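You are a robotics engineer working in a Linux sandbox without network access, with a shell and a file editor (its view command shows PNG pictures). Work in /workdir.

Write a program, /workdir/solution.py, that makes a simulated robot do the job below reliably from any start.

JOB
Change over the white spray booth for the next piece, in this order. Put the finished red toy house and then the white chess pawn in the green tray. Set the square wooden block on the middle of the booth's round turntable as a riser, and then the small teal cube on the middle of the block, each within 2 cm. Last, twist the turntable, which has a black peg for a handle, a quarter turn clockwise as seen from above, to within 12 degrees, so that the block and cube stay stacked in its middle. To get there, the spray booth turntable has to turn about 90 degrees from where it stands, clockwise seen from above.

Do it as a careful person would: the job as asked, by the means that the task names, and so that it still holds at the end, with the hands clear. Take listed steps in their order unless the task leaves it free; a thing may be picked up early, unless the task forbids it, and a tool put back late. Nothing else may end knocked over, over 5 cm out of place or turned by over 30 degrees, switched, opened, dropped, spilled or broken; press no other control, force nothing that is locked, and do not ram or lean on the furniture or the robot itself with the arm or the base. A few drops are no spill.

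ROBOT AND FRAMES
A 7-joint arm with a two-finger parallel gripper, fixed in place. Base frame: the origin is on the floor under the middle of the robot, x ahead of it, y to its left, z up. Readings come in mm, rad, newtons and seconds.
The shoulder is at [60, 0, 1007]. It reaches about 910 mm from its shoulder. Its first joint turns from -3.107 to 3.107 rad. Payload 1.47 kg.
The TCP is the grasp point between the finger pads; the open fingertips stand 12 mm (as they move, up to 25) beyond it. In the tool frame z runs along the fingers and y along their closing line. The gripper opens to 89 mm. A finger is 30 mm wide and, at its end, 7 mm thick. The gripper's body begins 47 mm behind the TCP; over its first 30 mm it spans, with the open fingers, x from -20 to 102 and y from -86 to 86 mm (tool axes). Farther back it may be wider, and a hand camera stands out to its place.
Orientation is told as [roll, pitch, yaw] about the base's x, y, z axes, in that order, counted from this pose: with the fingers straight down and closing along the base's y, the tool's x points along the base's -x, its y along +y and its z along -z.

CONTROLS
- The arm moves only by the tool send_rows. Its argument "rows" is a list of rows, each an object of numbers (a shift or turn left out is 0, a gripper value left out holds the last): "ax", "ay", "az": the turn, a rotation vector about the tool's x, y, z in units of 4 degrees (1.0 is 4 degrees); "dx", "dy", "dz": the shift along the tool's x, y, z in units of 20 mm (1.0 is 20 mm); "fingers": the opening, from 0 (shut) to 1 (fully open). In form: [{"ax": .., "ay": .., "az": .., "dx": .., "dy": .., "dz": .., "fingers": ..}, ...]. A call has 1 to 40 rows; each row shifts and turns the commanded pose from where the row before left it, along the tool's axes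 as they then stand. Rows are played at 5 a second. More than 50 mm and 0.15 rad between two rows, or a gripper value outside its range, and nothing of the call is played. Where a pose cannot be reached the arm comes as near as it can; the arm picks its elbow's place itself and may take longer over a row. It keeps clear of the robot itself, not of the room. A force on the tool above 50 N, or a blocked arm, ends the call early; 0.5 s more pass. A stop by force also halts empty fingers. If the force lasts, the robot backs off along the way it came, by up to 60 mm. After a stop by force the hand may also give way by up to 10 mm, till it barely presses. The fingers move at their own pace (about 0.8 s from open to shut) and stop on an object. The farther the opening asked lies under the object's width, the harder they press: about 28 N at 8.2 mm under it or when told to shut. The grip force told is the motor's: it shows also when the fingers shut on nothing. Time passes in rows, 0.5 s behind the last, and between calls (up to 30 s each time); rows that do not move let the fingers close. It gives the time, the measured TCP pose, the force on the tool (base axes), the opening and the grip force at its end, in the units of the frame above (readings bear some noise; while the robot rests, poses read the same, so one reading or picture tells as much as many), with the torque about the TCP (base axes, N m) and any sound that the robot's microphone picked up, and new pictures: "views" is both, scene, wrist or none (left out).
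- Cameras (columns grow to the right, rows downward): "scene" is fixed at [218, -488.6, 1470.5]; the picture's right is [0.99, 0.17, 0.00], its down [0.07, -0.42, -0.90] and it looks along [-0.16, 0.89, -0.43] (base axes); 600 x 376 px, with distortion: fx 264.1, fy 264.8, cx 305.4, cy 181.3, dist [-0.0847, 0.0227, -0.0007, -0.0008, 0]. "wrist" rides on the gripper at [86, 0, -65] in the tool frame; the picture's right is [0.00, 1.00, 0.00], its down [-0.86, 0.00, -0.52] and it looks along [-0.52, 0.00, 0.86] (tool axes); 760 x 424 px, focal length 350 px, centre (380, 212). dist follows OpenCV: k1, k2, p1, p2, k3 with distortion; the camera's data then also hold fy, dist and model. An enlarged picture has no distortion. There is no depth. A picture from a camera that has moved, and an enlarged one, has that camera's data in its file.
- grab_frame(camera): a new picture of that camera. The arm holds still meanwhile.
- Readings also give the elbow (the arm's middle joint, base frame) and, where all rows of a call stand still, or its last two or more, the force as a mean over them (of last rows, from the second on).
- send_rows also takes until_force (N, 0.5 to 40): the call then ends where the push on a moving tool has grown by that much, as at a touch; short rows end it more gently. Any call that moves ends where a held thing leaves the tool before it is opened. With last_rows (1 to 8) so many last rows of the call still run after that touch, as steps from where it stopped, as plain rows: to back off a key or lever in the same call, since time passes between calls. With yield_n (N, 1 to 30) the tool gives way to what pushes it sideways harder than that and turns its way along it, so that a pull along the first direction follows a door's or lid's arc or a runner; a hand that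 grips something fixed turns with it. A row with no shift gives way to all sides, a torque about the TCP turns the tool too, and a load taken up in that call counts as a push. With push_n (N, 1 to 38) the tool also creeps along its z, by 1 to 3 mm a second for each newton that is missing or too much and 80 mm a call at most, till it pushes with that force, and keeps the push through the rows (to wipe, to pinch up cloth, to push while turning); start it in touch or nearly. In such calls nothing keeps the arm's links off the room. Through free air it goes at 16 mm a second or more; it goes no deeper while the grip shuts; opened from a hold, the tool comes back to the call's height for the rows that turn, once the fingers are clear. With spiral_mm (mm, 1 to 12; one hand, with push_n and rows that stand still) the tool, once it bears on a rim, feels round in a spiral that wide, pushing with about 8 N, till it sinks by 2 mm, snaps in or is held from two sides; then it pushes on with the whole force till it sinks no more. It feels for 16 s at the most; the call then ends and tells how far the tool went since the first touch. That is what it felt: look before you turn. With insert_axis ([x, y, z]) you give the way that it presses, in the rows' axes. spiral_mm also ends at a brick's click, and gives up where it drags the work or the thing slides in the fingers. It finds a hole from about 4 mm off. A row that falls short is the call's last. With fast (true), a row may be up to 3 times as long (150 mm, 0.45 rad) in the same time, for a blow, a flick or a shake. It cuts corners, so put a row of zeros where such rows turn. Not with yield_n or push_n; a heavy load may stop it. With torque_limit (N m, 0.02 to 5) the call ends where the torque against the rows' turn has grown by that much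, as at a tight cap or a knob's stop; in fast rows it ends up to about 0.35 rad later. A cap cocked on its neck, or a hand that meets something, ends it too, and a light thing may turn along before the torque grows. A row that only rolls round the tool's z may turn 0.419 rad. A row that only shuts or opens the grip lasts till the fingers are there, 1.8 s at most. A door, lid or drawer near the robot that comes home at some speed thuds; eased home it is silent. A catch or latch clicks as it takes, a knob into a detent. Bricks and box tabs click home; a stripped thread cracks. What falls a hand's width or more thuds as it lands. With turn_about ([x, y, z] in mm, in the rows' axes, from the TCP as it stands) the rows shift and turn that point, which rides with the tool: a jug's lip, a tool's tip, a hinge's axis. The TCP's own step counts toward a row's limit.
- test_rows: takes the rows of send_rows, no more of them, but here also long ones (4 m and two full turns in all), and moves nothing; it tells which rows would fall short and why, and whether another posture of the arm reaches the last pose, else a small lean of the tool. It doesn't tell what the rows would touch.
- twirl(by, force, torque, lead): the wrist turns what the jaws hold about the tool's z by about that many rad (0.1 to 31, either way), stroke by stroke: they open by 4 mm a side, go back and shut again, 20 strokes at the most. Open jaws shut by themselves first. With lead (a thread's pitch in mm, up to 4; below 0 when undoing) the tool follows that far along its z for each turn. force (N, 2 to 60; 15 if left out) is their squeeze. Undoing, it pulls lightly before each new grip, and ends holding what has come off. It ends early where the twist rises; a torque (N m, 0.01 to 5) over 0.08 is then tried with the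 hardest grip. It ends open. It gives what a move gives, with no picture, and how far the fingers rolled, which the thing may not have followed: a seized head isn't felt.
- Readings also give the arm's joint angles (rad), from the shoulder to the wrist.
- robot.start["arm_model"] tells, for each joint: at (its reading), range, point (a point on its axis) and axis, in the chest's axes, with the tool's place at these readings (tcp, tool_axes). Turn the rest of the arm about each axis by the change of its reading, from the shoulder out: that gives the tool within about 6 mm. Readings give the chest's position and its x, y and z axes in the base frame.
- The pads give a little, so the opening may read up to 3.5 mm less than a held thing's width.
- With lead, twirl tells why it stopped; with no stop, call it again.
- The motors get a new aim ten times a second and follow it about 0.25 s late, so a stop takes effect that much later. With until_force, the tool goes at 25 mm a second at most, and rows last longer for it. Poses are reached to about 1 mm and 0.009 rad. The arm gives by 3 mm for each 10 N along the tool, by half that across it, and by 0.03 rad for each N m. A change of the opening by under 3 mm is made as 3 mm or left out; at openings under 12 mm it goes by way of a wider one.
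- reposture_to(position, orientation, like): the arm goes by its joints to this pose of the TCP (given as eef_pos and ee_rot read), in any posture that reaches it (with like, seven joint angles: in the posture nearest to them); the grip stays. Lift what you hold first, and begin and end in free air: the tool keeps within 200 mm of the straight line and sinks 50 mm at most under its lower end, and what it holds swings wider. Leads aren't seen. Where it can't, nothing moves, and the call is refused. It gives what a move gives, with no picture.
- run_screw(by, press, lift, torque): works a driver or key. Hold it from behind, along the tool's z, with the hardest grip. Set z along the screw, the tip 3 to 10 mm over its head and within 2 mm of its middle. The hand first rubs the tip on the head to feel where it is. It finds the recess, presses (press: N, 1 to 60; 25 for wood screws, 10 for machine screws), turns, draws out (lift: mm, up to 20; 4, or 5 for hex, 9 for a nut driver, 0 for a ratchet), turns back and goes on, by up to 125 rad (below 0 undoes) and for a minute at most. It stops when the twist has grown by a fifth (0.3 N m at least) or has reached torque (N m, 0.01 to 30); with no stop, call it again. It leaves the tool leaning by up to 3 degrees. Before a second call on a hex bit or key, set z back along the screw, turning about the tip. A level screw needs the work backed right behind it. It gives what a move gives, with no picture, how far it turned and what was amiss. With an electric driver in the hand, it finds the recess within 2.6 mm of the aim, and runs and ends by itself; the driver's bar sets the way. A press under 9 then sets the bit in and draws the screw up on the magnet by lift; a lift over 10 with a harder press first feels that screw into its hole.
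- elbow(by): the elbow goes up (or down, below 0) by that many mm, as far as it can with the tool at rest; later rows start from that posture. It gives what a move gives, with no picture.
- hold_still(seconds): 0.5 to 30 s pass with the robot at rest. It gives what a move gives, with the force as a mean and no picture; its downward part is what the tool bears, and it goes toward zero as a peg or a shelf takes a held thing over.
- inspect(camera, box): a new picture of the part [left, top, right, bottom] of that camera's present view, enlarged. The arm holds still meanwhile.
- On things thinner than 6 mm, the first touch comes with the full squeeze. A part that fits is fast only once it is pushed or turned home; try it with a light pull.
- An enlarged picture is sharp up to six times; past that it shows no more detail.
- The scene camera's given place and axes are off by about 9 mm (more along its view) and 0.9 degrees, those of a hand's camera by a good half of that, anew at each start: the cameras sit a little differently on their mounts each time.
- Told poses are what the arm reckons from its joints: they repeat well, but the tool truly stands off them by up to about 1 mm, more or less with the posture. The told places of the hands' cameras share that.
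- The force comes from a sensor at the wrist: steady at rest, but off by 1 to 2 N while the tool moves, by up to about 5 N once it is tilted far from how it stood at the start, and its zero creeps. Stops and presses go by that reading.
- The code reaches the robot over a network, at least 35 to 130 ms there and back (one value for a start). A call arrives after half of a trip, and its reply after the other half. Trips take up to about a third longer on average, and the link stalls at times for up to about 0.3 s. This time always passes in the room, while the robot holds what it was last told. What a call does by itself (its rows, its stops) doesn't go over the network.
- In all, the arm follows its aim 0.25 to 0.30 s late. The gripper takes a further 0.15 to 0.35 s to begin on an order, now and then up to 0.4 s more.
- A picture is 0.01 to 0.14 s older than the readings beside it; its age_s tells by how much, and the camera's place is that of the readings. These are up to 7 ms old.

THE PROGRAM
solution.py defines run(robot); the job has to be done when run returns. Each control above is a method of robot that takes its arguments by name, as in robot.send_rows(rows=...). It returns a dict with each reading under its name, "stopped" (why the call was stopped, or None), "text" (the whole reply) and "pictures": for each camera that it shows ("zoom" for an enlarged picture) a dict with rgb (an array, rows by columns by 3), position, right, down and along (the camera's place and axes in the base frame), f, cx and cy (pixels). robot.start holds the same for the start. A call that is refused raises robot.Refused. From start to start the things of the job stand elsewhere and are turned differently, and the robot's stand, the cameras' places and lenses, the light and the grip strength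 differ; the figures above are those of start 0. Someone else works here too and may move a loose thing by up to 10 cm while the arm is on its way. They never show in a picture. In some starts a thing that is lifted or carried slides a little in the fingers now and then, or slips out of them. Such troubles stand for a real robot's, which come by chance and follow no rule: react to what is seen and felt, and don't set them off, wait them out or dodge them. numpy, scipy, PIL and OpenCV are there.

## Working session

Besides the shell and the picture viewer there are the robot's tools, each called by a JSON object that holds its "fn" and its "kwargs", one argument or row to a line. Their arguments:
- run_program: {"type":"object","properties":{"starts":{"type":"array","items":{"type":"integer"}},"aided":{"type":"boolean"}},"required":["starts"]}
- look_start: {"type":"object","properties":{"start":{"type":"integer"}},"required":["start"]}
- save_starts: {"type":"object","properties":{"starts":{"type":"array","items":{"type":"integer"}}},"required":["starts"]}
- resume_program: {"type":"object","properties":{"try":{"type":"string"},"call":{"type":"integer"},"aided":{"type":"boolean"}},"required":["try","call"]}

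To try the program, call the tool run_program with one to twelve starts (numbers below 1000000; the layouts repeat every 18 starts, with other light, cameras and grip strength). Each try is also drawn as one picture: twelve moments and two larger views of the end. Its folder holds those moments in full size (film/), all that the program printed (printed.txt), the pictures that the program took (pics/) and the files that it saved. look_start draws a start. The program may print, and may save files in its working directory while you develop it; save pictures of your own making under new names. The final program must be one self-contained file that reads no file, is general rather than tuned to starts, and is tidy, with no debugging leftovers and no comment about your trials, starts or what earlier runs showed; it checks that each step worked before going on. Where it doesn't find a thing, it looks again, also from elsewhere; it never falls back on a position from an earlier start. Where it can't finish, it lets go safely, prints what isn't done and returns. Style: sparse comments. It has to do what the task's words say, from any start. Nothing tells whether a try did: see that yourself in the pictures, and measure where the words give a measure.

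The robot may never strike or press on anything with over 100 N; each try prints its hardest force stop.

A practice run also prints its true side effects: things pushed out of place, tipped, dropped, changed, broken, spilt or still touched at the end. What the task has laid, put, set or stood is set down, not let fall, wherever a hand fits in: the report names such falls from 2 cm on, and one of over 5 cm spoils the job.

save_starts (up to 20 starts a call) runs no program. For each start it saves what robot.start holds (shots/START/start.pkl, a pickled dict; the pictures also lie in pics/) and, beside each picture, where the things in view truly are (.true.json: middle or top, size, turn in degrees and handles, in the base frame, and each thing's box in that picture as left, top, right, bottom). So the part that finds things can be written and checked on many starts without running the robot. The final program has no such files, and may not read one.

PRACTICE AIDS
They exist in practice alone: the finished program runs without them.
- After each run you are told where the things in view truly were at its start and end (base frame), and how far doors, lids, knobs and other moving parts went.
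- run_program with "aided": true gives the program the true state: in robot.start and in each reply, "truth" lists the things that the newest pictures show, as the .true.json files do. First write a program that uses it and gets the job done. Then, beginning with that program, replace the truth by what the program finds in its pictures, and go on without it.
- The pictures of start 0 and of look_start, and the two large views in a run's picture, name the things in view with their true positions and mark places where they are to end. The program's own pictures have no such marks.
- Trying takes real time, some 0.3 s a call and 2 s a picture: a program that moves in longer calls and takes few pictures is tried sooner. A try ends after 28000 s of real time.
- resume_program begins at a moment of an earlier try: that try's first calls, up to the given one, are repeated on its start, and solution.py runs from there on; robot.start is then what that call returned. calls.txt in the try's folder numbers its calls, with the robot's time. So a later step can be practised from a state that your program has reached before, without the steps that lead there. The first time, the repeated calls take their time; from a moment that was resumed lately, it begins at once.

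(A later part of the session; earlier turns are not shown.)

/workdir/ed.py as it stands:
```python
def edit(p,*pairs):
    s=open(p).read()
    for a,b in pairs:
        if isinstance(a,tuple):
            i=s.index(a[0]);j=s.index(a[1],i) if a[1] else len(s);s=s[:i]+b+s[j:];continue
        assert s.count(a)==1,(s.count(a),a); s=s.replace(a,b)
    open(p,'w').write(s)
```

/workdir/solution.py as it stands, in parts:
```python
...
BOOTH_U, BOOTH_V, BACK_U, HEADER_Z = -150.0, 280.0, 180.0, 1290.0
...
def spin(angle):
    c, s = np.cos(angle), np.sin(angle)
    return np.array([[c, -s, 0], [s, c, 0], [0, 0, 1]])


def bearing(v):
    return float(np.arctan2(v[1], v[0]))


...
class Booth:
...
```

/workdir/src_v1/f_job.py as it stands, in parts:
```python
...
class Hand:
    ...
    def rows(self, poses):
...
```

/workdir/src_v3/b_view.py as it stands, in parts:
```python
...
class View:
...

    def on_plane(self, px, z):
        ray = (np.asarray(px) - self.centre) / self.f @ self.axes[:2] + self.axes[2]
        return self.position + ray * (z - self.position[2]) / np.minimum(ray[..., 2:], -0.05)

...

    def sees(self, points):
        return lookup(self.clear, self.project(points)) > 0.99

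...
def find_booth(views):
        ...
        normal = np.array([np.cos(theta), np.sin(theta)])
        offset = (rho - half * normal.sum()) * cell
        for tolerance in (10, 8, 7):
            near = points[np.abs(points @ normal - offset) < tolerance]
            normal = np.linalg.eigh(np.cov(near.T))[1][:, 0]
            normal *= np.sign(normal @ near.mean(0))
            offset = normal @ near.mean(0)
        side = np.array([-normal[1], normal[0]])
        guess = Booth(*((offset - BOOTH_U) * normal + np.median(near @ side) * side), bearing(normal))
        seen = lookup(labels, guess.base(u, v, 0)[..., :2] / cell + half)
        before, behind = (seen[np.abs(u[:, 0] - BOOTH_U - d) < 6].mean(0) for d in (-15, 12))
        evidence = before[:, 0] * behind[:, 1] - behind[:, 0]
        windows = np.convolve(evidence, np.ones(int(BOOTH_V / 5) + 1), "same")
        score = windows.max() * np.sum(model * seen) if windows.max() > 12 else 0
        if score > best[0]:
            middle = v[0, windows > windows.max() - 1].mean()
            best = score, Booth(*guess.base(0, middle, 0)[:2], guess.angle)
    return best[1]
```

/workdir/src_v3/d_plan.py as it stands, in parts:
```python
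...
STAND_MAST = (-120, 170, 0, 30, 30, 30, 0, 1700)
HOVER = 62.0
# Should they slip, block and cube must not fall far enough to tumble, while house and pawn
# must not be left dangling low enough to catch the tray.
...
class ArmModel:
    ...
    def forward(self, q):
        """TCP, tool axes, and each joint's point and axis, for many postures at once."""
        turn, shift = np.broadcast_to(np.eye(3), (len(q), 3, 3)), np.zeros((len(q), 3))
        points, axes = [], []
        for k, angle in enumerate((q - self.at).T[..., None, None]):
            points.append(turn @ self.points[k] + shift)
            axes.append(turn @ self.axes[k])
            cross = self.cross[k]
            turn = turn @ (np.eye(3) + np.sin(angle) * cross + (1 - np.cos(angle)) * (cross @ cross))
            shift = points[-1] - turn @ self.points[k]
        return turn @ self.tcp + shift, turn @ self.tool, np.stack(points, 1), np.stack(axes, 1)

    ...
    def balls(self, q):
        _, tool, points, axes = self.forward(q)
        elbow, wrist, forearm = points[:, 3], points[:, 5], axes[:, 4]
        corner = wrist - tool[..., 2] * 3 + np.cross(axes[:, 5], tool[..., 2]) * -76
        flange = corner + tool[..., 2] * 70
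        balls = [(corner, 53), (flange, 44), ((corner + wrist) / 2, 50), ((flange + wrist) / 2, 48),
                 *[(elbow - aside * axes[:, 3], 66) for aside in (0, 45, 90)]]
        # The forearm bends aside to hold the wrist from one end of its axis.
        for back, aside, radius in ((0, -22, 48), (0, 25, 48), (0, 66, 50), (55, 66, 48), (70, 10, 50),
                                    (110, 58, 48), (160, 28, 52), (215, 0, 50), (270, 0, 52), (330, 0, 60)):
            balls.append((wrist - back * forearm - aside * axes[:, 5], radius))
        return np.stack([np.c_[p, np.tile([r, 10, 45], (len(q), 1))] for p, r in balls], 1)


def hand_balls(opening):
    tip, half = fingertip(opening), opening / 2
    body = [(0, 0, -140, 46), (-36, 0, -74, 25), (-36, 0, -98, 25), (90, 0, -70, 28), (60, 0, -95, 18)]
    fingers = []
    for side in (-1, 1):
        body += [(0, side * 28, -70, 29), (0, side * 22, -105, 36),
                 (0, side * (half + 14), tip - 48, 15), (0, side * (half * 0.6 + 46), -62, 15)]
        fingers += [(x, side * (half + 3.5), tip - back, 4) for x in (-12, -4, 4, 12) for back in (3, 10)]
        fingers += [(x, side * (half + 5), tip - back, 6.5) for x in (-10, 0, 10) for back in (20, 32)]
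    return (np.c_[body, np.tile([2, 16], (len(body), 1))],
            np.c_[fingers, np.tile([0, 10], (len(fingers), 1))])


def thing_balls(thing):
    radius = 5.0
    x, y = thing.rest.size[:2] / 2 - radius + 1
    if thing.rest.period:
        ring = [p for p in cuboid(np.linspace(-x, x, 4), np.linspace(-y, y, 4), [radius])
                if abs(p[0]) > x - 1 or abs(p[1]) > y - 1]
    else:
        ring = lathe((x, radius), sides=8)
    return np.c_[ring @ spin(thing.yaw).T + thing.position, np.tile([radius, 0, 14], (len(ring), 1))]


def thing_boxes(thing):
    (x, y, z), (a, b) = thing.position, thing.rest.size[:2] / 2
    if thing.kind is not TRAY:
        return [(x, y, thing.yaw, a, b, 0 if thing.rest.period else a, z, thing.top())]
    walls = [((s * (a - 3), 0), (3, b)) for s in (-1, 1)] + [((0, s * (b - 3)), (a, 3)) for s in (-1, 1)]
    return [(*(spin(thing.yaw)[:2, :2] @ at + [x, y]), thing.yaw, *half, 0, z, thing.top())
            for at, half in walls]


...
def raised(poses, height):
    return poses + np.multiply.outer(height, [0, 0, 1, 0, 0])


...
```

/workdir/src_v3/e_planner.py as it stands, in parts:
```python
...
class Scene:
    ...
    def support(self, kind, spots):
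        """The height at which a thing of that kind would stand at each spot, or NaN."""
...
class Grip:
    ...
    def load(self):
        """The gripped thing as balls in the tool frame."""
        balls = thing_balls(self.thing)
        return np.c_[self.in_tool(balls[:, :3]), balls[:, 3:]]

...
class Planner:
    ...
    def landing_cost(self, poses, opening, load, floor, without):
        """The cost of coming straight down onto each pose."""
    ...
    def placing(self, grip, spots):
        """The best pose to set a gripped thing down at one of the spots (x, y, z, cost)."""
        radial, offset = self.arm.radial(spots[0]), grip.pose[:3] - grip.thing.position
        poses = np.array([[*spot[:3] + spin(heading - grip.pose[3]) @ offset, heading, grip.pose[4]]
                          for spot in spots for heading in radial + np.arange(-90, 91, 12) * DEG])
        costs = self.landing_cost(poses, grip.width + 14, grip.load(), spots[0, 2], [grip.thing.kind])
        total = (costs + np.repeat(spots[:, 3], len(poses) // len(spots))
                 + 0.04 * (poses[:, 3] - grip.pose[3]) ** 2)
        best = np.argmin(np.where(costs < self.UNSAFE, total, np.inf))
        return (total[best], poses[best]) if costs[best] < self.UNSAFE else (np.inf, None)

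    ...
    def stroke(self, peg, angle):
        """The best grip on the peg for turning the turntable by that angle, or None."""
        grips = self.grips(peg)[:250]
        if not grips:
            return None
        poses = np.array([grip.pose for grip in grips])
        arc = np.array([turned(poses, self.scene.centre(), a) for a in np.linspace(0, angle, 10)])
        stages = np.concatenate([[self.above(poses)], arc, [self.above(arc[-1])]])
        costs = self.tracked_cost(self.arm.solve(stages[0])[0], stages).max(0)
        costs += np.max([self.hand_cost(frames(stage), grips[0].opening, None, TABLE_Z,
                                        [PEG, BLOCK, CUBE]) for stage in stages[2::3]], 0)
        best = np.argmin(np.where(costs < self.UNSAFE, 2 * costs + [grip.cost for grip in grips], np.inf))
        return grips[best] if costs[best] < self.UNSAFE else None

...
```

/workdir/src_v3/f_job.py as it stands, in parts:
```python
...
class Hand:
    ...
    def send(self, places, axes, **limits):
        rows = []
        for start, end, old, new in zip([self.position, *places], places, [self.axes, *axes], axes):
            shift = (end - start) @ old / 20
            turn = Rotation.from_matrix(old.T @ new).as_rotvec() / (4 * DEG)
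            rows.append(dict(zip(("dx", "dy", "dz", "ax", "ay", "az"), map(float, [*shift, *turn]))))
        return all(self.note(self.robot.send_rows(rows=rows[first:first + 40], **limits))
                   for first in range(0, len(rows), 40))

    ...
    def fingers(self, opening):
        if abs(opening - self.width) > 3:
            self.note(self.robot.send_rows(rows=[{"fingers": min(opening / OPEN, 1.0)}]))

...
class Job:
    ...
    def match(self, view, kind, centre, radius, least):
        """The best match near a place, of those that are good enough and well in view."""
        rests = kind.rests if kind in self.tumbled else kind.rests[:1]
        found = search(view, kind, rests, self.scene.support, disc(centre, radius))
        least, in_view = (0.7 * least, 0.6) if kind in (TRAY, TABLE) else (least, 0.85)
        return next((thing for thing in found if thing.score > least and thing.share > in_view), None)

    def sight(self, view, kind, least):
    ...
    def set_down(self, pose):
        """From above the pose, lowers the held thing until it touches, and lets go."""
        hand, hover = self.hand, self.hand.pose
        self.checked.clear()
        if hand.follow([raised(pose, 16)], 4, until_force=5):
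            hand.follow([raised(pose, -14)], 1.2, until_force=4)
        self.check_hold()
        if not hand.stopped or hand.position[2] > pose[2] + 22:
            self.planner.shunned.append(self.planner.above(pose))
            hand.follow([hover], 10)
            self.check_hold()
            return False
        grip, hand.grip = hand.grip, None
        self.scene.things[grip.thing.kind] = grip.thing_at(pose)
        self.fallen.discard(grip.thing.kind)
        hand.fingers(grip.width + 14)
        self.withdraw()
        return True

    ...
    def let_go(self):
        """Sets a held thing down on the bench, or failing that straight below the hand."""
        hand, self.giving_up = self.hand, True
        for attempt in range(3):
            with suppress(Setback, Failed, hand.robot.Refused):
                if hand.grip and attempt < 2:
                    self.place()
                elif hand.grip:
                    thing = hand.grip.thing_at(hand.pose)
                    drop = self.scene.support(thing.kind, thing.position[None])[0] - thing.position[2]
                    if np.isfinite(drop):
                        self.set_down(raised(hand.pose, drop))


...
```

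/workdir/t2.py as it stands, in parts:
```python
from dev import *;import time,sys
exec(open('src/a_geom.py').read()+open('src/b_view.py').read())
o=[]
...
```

View /workdir/runs/029_start36/film.png

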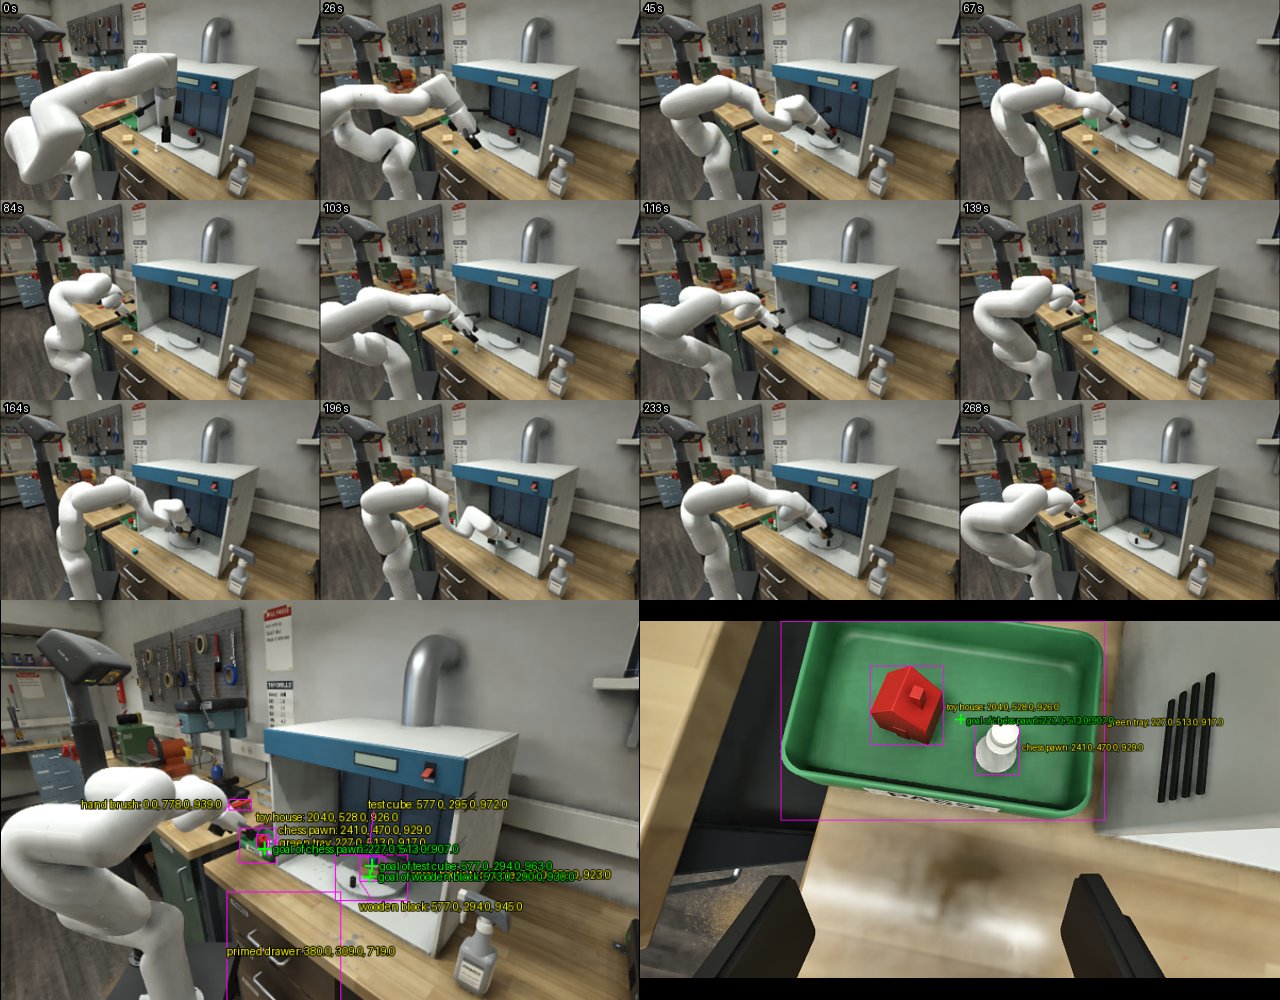

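```bash
cd /workdir && python3 - <<'E'
from ed import edit
edit('src/b_view.py',
 (("    def on_plane(", "    def sees("), ""),
 ("""        guess = Booth(*((offset - BOOTH_U) * normal + np.median(near @ side) * side), bearing(normal))
""","""        origin = (offset - BOOTH_U) * normal + np.median(near @ side) * side
        guess = Booth(*origin, bearing(normal))
"""))
edit('src/d_plan.py',
 ("""            turn = turn @ (np.eye(3) + np.sin(angle) * cross + (1 - np.cos(angle)) * (cross @ cross))
""","""            turn = turn @ (np.eye(3) + np.sin(angle) * cross
                           + (1 - np.cos(angle)) * (cross @ cross))
"""),
 (("        for back, aside, radius in ((0, -22", "            balls.append((wrist"),
"""        for back, aside, radius in ((0, -22, 48), (0, 25, 48), (0, 66, 50), (55, 66, 48),
                                    (70, 10, 50), (110, 58, 48), (160, 28, 52), (215, 0, 50),
                                    (270, 0, 52), (330, 0, 60)):
"""),
 ("""    body = [(0, 0, -140, 46), (-36, 0, -74, 25), (-36, 0, -98, 25), (90, 0, -70, 28), (60, 0, -95, 18)]
""","""    body = [(0, 0, -140, 46), (-36, 0, -74, 25), (-36, 0, -98, 25),
            (90, 0, -70, 28), (60, 0, -95, 18)]
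"""),
 (("        fingers += [(x, side * (half + 3.5)", "    return (np.c_[body"),
"""        fingers += [(x, side * (half + 3.5), tip - back, 4)
                    for x in (-12, -4, 4, 12) for back in (3, 10)]
        fingers += [(x, side * (half + 5), tip - back, 6.5)
                    for x in (-10, 0, 10) for back in (20, 32)]
"""),
 ("""    return np.c_[ring @ spin(thing.yaw).T + thing.position, np.tile([radius, 0, 14], (len(ring), 1))]
""","""    centres = ring @ spin(thing.yaw).T + thing.position
    return np.c_[centres, np.tile([radius, 0, 14], (len(centres), 1))]
"""),
 ("""    walls = [((s * (a - 3), 0), (3, b)) for s in (-1, 1)] + [((0, s * (b - 3)), (a, 3)) for s in (-1, 1)]
""","""    walls = [((side * (a - 3), 0), (3, b)) for side in (-1, 1)]
    walls += [((0, side * (b - 3)), (a, 3)) for side in (-1, 1)]
"""))
edit('src/e_planner.py',
 ("""        costs = self.landing_cost(poses, grip.width + 14, grip.load(), spots[0, 2], [grip.thing.kind])
""","""        costs = self.landing_cost(poses, grip.width + RELEASE, grip.load(), spots[0, 2],
                                  [grip.thing.kind])
"""),
 ("""        best = np.argmin(np.where(costs < self.UNSAFE, 2 * costs + [grip.cost for grip in grips], np.inf))
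""","""        total = 2 * costs + [grip.cost for grip in grips]
        best = np.argmin(np.where(costs < self.UNSAFE, total, np.inf))
"""))
edit('src/d_plan.py', ("HOVER = 62.0\n", "HOVER, RELEASE = 62.0, 14.0\n"))
edit('src/f_job.py',
 ("hand.fingers(grip.width + 14)", "hand.fingers(grip.width + RELEASE)"),
 ("""            rows.append(dict(zip(("dx", "dy", "dz", "ax", "ay", "az"), map(float, [*shift, *turn]))))
""","""            values = map(float, [*shift, *turn])
            rows.append(dict(zip(("dx", "dy", "dz", "ax", "ay", "az"), values)))
"""),
 ("""        return next((thing for thing in found if thing.score > least and thing.share > in_view), None)
""","""        good = (thing for thing in found if thing.score > least and thing.share > in_view)
        return next(good, None)
"""),
 ("""                    drop = self.scene.support(thing.kind, thing.position[None])[0] - thing.position[2]
                    if np.isfinite(drop):
                        self.set_down(raised(hand.pose, drop))
""","""                    floor = self.scene.support(thing.kind, thing.position[None])[0]
                    if np.isfinite(floor):
                        self.set_down(raised(hand.pose, floor - thing.position[2]))
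"""))
E
awk 'length > 100 {print FILENAME": "FNR": "length}' src/*.py
export OMP_NUM_THREADS=1 OPENBLAS_NUM_THREADS=1; ./mk.sh && cat t6.py && timeout 500 python3 f2.py 0 3 8 9 10 12 13 15 20 41; ./mk.sh final; wc -l solution.py; grep -n "#" solution.py
```

```text
from dev import *;import glob,sys
exec(''.join(open(f).read() for f in sorted(glob.glob('src/[a-y]_*.py'))))
np.set_printoptions(suppress=True,precision=1,linewidth=170)
0 ok  gap 23@take peg q6 0.17@after peg q2 -0.95 R 284 err 0 rows 411 hops 19 ref 0 shun 0 7s | ho h-9t35 0.3 | pa h-43t35 0.1 | bl h35t35 0.1 | cu h86t45 0.3 | pe h39t35 0.1 | pe h70t40 0.2
3 ok  gap 17@take house q6 0.26@take peg q2 -0.36 R 355 err 0 rows 402 hops 14 ref 0 shun 0 7s | ho h8t30 0.2 | pa h9t25 0.0 | bl h-24t35 0.1 | cu h70t45 0.2 | pe h7t35 0.3 | pe h19t35 0.1
8 ok  gap 23@take peg q6 0.16@take house q2 -0.66 R 388 err 0 rows 399 hops 22 ref 0 shun 0 7s | ho h3t35 0.4 | pa h-7t20 0.0 | bl h79t40 0.2 | cu h-33t50 0.2 | pe h25t35 0.3 | pe h21t35 0.1
9 ok  gap 23@take peg q6 0.06@take pawn q2 -0.44 R 395 err 0 rows 411 hops 17 ref 0 shun 0 7s | ho h-17t35 0.1 | pa h94t40 0.3 | bl h14t35 0.3 | cu h93t45 0.3 | pe h36t35 0.2 | pe h20t35 0.1
10 ok  gap 22@take pawn q6 0.22@after peg q2 -0.70 R 333 err 0 rows 411 hops 25 ref 0 shun 0 7s | ho h-19t35 0.1 | pa h-35t35 0.1 | bl h-33t35 0.1 | cu h-81t45 0.3 | pe h26t35 0.1 | pe h26t35 0.0
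12 ok  gap 23@take peg q6 0.22@after peg q2 -0.66 R 365 err 0 rows 408 hops 20 ref 0 shun 0 7s | ho h9t35 0.3 | pa h29t30 0.0 | bl h83t40 0.2 | cu h25t50 0.3 | pe h25t35 0.3 | pe h22t35 0.1
13 ok  gap 17@take house q6 0.20@after peg q2 -0.52 R 367 err 0 rows 414 hops 18 ref 0 shun 1 8s | ho h-21t30 0.1 | [pawn: the way was not free] | pa h-47t45 0.2 | bl h18t35 0.2 | cu h-86t50 0.4 | pe h25t35 0.2 | pe h21t35 0.1
15 ok  gap 19@take house q6 0.16@after peg q2 -0.97 R 278 err 0 rows 420 hops 26 ref 0 shun 0 8s | ho h22t30 0.0 | pa h32t35 0.1 | bl h59t35 0.1 | cu h-72t45 0.2 | pe h39t35 0.2 | pe h54t35 0.1
20 ok tray[-68. 389.] gap 15@after pawn q6 0.23@after peg q2 -0.29 R 430 err 0 rows 411 hops 17 ref 0 shun 0 8s | ho h-22t40 0.2 | pa h-39t45 0.1 | bl h-22t35 0.1 | cu h-24t50 0.3 | pe h26t35 0.3 | pe h23t35 0.1
41 ok cube[-271.   53.] gap 18@after cube q6 0.21@after peg q2 -0.64 R 270 err 0 rows 393 hops 19 ref 0 shun 0 7s | ho h37t35 0.1 | pa h-6t20 0.0 | bl h44t40 0.1 | cu h73t50 0.3 | pe h21t35 0.2 | pe h17t35 0.1
1486 solution.py
15:# Sizes of the furniture in mm. The booth frame has its origin under the turntable's
16:# middle, u into the booth and v to the left.
85:# ---------------------------------------------------------------- seeing
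165:                m = np.maximum(m, self.colour("teal"))  # the cube may stand on the block
483:# ---------------------------------------------------------------- planning
484:# A pose is (x, y, z, heading, tilt) of the TCP. Bodies are balls: (x, y, z, radius, least gap,
485:# wanted gap). Obstacles are upright boxes: (x, y, yaw, half x, half y, rounding, bottom, top).
489:# Should they slip, block and cube must not fall far enough to tumble, while house and pawn
490:# must not be left dangling low enough to catch the tray.
558:        # The forearm bends aside to hold the wrist from one end of its axis.
618:             # The bench right of the booth is taken up by the sprayer and the press.
800:        # Through its straight position the wrist may flip over and bring the elbow down.
981:# ---------------------------------------------------------------- acting
1074:    # Places (u, v) from which, taken together, the whole work area is seen.
1084:        self.seen = set()      # in the last picture
1085:        self.checked = set()   # seen since the hand last touched anything
1086:        self.tumbled = set()   # may lie on a side
1087:        self.fallen = set()    # dropped and not set down since
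1089:    # Moving
1131:    # Looking
1247:    # Judging
1294:    # Handling
1419:        # From here on only a real fault is worth taking the stack apart again.
```

{"fn": "run_program", "kwargs": {
  "starts": [100,101,102,103,104,105],
  "aided": false
}}

```text
start 100: the program ran to its end; ended at 289 s after 159 calls; force stops 0; side effects: none; picture: runs/030_start100/film.png
truly, at the start (base frame, mm): toy house middle [590.0, 284.0, 952.0], turned -171.0 degrees; green tray middle [342.0, 527.0, 917.0], turned 63.0 degrees; chess pawn middle [443.0, 257.0, 925.0], turned 179.0 degrees; wooden block middle [327.0, 257.0, 915.0], turned -79.0 degrees; spray booth turntable top top [644.0, 290.0, 930.0], turned -45.0 degrees; test cube middle [378.0, 165.0, 912.0], turned 128.0 degrees; spray booth turntable middle [644.0, 289.0, 923.0], turned to 0.0 degrees (shut 0.0, open 360.0); primer sprayer middle [770.0, -63.0, 1006.0], turned -45.0 degrees
truly, at the end (base frame, mm): toy house middle [359.0, 559.0, 926.0], turned -175.0 degrees; green tray middle [342.0, 527.0, 917.0], turned 63.0 degrees; chess pawn middle [323.0, 488.0, 929.0], turned -176.0 degrees; wooden block middle [641.0, 289.0, 945.0], turned -123.0 degrees; spray booth turntable top top [644.0, 290.0, 930.0], turned -134.0 degrees; test cube middle [640.0, 289.0, 972.0], turned -123.0 degrees; spray booth turntable middle [643.0, 289.0, 923.0], turned to -89.3 degrees (shut 0.0, open 360.0); primed drawer middle [451.0, 309.0, 719.0], slid to 0.0 (shut 0.0, open 380.0)
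truly, parts that move: spray booth turntable turns from 0 (shut) to 360 (open) degrees: 0 at the start, -89.3 to 0 on the way, -89.3 at the end; primed drawer slides from 0 (shut) to 380 (open) mm: 0 at the start, 0 to 0 on the way, 0 at the end; moulds drawer slides from 0 (shut) to 380 (open) mm: 0 at the start, 0 to 0 on the way, 0 at the end

start 101: the program ran to its end; ended at 220 s after 119 calls; force stops 0; side effects: none; picture: runs/030_start101/film.png
truly, at the start (base frame, mm): toy house middle [451.0, 590.0, 952.0], turned 49.0 degrees; green tray middle [5.0, 726.0, 917.0], turned -152.0 degrees; chess pawn middle [291.0, 430.0, 925.0], turned -153.0 degrees; wooden block middle [121.0, 524.0, 915.0], turned -51.0 degrees; spray booth turntable top top [431.0, 573.0, 930.0], turned -45.0 degrees; test cube middle [176.0, 473.0, 912.0], turned 51.0 degrees; spray booth turntable middle [432.0, 572.0, 923.0], turned to 0.0 degrees (shut 0.0, open 360.0)
truly, at the end (base frame, mm): toy house middle [41.0, 743.0, 926.0], turned 80.0 degrees; green tray middle [5.0, 726.0, 917.0], turned -152.0 degrees; chess pawn middle [-30.0, 707.0, 929.0], turned -151.0 degrees; wooden block middle [432.0, 573.0, 945.0], turned -141.0 degrees; spray booth turntable top top [431.0, 573.0, 930.0], turned -135.0 degrees; test cube middle [432.0, 573.0, 972.0], turned -93.0 degrees; spray booth turntable middle [431.0, 572.0, 923.0], turned to -90.5 degrees (shut 0.0, open 360.0); primed drawer middle [239.0, 591.0, 719.0], slid to 0.0 (shut 0.0, open 380.0)
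truly, parts that move: spray booth turntable turns from 0 (shut) to 360 (open) degrees: 0 at the start, -90.5 to 0 on the way, -90.5 at the end; primer sprayer trigger turns from 0 (shut) to 20 (open) degrees: -0 at the start, -0 to -0 on the way, -0 at the end; primed drawer slides from 0 (shut) to 380 (open) mm: 0 at the start, 0 to 0 on the way, 0 at the end

start 102: the program ran to its end; ended at 243 s after 125 calls; force stops 0; side effects: none; picture: runs/030_start102/film.png
truly, at the start (base frame, mm): toy house middle [760.0, 122.0, 952.0], turned -161.0 degrees; green tray middle [511.0, 534.0, 917.0], turned -66.0 degrees; chess pawn middle [461.0, -72.0, 925.0], turned 63.0 degrees; wooden block middle [431.0, 303.0, 915.0], turned 31.0 degrees; spray booth turntable top top [710.0, 150.0, 930.0], turned -90.0 degrees; test cube middle [460.0, 204.0, 912.0], turned 141.0 degrees; spray booth turntable middle [710.0, 149.0, 923.0], turned to -0.0 degrees (shut 0.0, open 360.0)
truly, at the end (base frame, mm): toy house middle [526.0, 496.0, 926.0], turned -166.0 degrees; green tray middle [511.0, 534.0, 917.0], turned -66.0 degrees; chess pawn middle [495.0, 569.0, 929.0], turned 87.0 degrees; wooden block middle [707.0, 151.0, 945.0], turned -135.0 degrees; spray booth turntable top top [710.0, 150.0, 930.0], turned -178.0 degrees; test cube middle [708.0, 150.0, 972.0], turned 45.0 degrees; spray booth turntable middle [709.0, 150.0, 923.0], turned to -88.1 degrees (shut 0.0, open 360.0); primed drawer middle [587.0, 299.0, 719.0], slid to 0.0 (shut 0.0, open 380.0)
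truly, parts that move: spray booth turntable turns from 0 (shut) to 360 (open) degrees: -0 at the start, -88.1 to 0.4 on the way, -88.1 at the end; primed drawer slides from 0 (shut) to 380 (open) mm: 0 at the start, 0 to 0 on the way, 0 at the end; moulds drawer slides from 0 (shut) to 380 (open) mm: 0 at the start, 0 to 0 on the way, 0 at the end

start 103: the program ran to its end; ended at 289 s after 141 calls; force stops 0; side effects: none; picture: runs/030_start103/film.png
truly, at the start (base frame, mm): toy house middle [608.0, 205.0, 952.0], turned 180.0 degrees; green tray middle [473.0, 534.0, 917.0], turned -92.0 degrees; chess pawn middle [460.0, -81.0, 925.0], turned 63.0 degrees; wooden block middle [401.0, 361.0, 915.0], turned -116.0 degrees; spray booth turntable top top [660.0, 150.0, 930.0], turned -90.0 degrees; test cube middle [414.0, 233.0, 912.0], turned 39.0 degrees; spray booth turntable middle [660.0, 149.0, 923.0], turned to 0.0 degrees (shut 0.0, open 360.0); primer sprayer trigger middle [500.0, -237.0, 1066.0], turned to -0.0 degrees (shut 0.0, open 20.0); primer sprayer middle [500.0, -267.0, 1006.0], turned -90.0 degrees
truly, at the end (base frame, mm): toy house middle [472.0, 573.0, 926.0], turned -138.0 degrees; green tray middle [473.0, 534.0, 917.0], turned -92.0 degrees; chess pawn middle [471.0, 495.0, 915.0], turned 59.0 degrees; wooden block middle [661.0, 153.0, 945.0], turned 135.0 degrees; spray booth turntable top top [660.0, 150.0, 930.0], turned -180.0 degrees; test cube middle [661.0, 154.0, 972.0], turned 45.0 degrees; spray booth turntable middle [659.0, 150.0, 923.0], turned to -89.7 degrees (shut 0.0, open 360.0); primed drawer middle [537.0, 299.0, 719.0], slid to 0.0 (shut 0.0, open 380.0)
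truly, parts that move: spray booth turntable turns from 0 (shut) to 360 (open) degrees: 0 at the start, -89.7 to 0 on the way, -89.7 at the end; primer sprayer trigger turns from 0 (shut) to 20 (open) degrees: -0 at the start, -0 to -0 on the way, -0 at the end; primed drawer slides from 0 (shut) to 380 (open) mm: 0 at the start, 0 to 0 on the way, 0 at the end; moulds drawer slides from 0 (shut) to 380 (open) mm: 0 at the start, 0 to 0 on the way, 0 at the end

start 104: the program ran to its end; ended at 226 s after 118 calls; force stops 0; side effects: none; picture: runs/030_start104/film.png
truly, at the start (base frame, mm): toy house middle [455.0, 452.0, 952.0], turned 3.0 degrees; green tray middle [101.0, 518.0, 917.0], turned 50.0 degrees; chess pawn middle [383.0, 237.0, 925.0], turned -128.0 degrees; wooden block middle [173.0, 411.0, 915.0], turned -128.0 degrees; spray booth turntable top top [502.0, 431.0, 930.0], turned -45.0 degrees; test cube middle [223.0, 358.0, 912.0], turned 17.0 degrees; spray booth turntable middle [503.0, 430.0, 923.0], turned to -0.0 degrees (shut 0.0, open 360.0); spray booth fan switch middle [533.0, 151.0, 1327.0], turned to -0.0 degrees (shut 0.0, open 50.0); primer sprayer trigger middle [609.0, 98.0, 1066.0], turned to -0.0 degrees (shut 0.0, open 20.0); primer sprayer middle [631.0, 76.0, 1006.0], turned -45.0 degrees
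truly, at the end (base frame, mm): toy house middle [87.0, 501.0, 926.0], turned 40.0 degrees; green tray middle [101.0, 518.0, 917.0], turned 50.0 degrees; chess pawn middle [125.0, 547.0, 929.0], turned -101.0 degrees; wooden block middle [505.0, 433.0, 945.0], turned 75.0 degrees; spray booth turntable top top [502.0, 431.0, 930.0], turned -135.0 degrees; test cube middle [506.0, 434.0, 972.0], turned -105.0 degrees; spray booth turntable middle [501.0, 430.0, 923.0], turned to -89.7 degrees (shut 0.0, open 360.0); primed drawer middle [309.0, 450.0, 719.0], slid to 0.0 (shut 0.0, open 380.0)
truly, parts that move: spray booth turntable turns from 0 (shut) to 360 (open) degrees: -0 at the start, -89.7 to -0 on the way, -89.7 at the end; spray booth fan switch turns from 0 (shut) to 50 (open) degrees: -0 at the start, -0 to -0 on the way, -0 at the end; primer sprayer trigger turns from 0 (shut) to 20 (open) degrees: -0 at the start, -0 to -0 on the way, -0 at the end; primed drawer slides from 0 (shut) to 380 (open) mm: 0 at the start, 0 to 0 on the way, 0 at the end; moulds drawer slides from 0 (shut) to 380 (open) mm: 0 at the start, 0 to 0 on the way, 0 at the end

start 105: the program ran to its end; ended at 259 s after 145 calls; force stops 0; side effects: none; picture: runs/030_start105/film.png
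truly, at the start (base frame, mm): toy house middle [539.0, 242.0, 952.0], turned 49.0 degrees; green tray middle [243.0, 508.0, 917.0], turned 50.0 degrees; chess pawn middle [530.0, 90.0, 925.0], turned 102.0 degrees; wooden block middle [264.0, 258.0, 915.0], turned -70.0 degrees; spray booth turntable top top [573.0, 290.0, 930.0], turned -45.0 degrees; test cube middle [285.0, 169.0, 912.0], turned 57.0 degrees; spray booth turntable middle [574.0, 289.0, 923.0], turned to 0.0 degrees (shut 0.0, open 360.0); spray booth fan switch middle [603.0, 9.0, 1327.0], turned to -0.0 degrees (shut 0.0, open 50.0); primer sprayer trigger middle [672.0, -36.0, 1066.0], turned to -0.0 degrees (shut 0.0, open 20.0); primer sprayer middle [693.0, -57.0, 1006.0], turned -45.0 degrees
truly, at the end (base frame, mm): toy house middle [215.0, 475.0, 926.0], turned 40.0 degrees; green tray middle [243.0, 508.0, 917.0], turned 50.0 degrees; chess pawn middle [267.0, 537.0, 929.0], turned 121.0 degrees; wooden block middle [574.0, 291.0, 945.0], turned 149.0 degrees; spray booth turntable top top [573.0, 290.0, 930.0], turned -136.0 degrees; test cube middle [574.0, 291.0, 972.0], turned 59.0 degrees; spray booth turntable middle [572.0, 289.0, 923.0], turned to -90.9 degrees (shut 0.0, open 360.0); primed drawer middle [380.0, 309.0, 719.0], slid to 0.0 (shut 0.0, open 380.0); hand brush middle [0.0, 778.0, 939.0], turned 50.0 degrees
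truly, parts that move: spray booth turntable turns from 0 (shut) to 360 (open) degrees: 0 at the start, -90.9 to 0.2 on the way, -90.9 at the end; spray booth fan switch turns from 0 (shut) to 50 (open) degrees: -0 at the start, -0 to -0 on the way, -0 at the end; primer sprayer trigger turns from 0 (shut) to 20 (open) degrees: -0 at the start, -0 to -0 on the way, -0 at the end; primed drawer slides from 0 (shut) to 380 (open) mm: 0 at the start, 0 to 0 on the way, 0 at the end; moulds drawer slides from 0 (shut) to 380 (open) mm: 0 at the start, 0 to 0 on the way, 0 at the end
```

View /workdir/runs/030_start103/film.png

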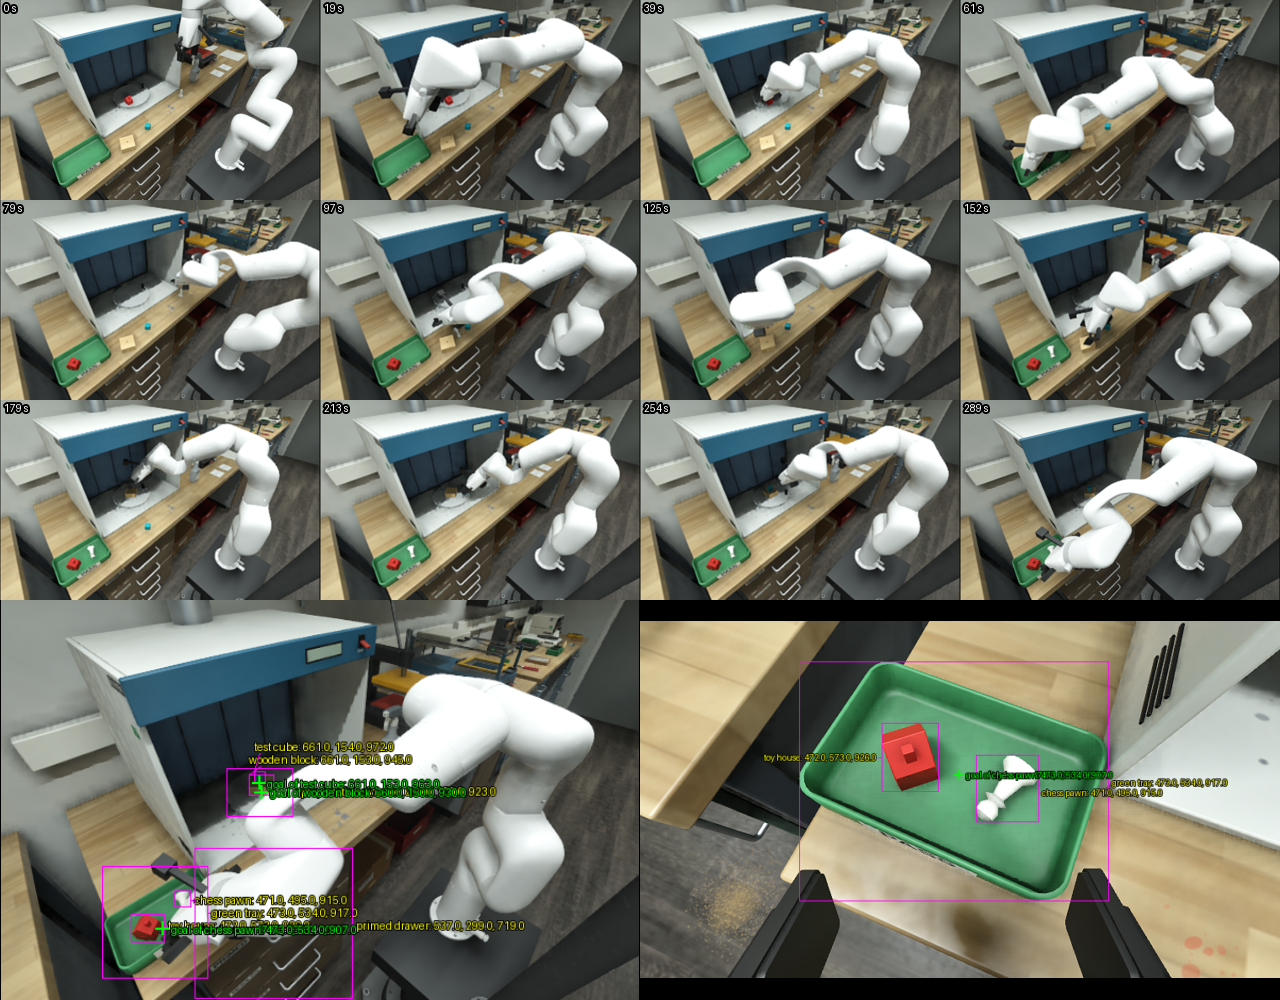

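```bash
cd /workdir && ls runs/030_start103 && cat runs/030_start10*/printed.txt; cut -c1-200 runs/030_start103/calls.txt | sed -n 45,100p
```

```text
calls.txt
film
film.png
pics
printed.txt
solution.py
45 93.9 s send_rows
46 94.8 s send_rows
47 96.8 s send_rows
48 98.2 s reposture_to
49 99.5 s hold_still
50 99.7 s grab_frame
51 110.1 s reposture_to
52 111.3 s hold_still
53 111.4 s grab_frame
54 116.5 s send_rows
55 120.0 s send_rows
56 121.3 s send_rows
57 124.6 s send_rows
58 127.6 s send_rows
59 129.5 s send_rows
60 130.7 s reposture_to
61 131.9 s hold_still
62 132.1 s grab_frame
63 135.8 s send_rows
64 139.8 s send_rows
65 141.1 s send_rows
66 143.5 s send_rows
67 145.2 s send_rows
68 146.3 s hold_still
69 146.5 s grab_frame
70 151.6 s reposture_to
71 152.7 s hold_still
72 152.9 s grab_frame
73 160.1 s send_rows
74 162.2 s send_rows
75 166.7 s send_rows
76 169.4 s send_rows
77 170.8 s send_rows
78 174.9 s send_rows
79 176.2 s send_rows
80 178.6 s send_rows
81 180.1 s send_rows
82 181.2 s hold_still
83 181.4 s grab_frame
84 183.7 s reposture_to
85 187.6 s reposture_to
86 189.6 s reposture_to
87 190.7 s hold_still
88 190.8 s grab_frame
89 192.9 s send_rows
90 196.5 s send_rows
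91 198.9 s send_rows
92 202.2 s send_rows
93 204.2 s send_rows
94 205.9 s send_rows
95 207.5 s reposture_to
96 208.8 s send_rows
97 210.4 s send_rows
98 211.8 s reposture_to
99 213.3 s send_rows
100 214.7 s send_rows
```

```bash
cd /workdir && ls runs/030_start103/pics | grep wrist.png | tr '\n' ' '; python3 - <<'E'
import cv2,glob,numpy as np
f=[p for p in sorted(glob.glob('runs/030_start103/pics/*_wrist.png')) if 36<=int(p.split('/')[-1][:3])<=70]
print(f)
im=[cv2.putText(cv2.resize(cv2.imread(p),(507,283)),p.split('/')[-1][:3],(5,20),0,.7,(0,255,255),2) for p in f]
while len(im)%3: im.append(im[0]*0)
cv2.imwrite('a.png',np.vstack([np.hstack(im[i:i+3]) for i in range(0,len(im),3)]))
E
```

```text
000_wrist.png 004_wrist.png 008_wrist.png 012_wrist.png 016_wrist.png 019_wrist.png 023_wrist.png 035_wrist.png 044_wrist.png 050_wrist.png 065_wrist.png 069_wrist.png 081_wrist.png 089_wrist.png 093_wrist.png 107_wrist.png 113_wrist.png 129_wrist.png 138_wrist.png 141_wrist.png 152_wrist.png 157_wrist.png 167_wrist.png 173_wrist.png ['runs/030_start103/pics/044_wrist.png', 'runs/030_start103/pics/050_wrist.png', 'runs/030_start103/pics/065_wrist.png', 'runs/030_start103/pics/069_wrist.png']
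```

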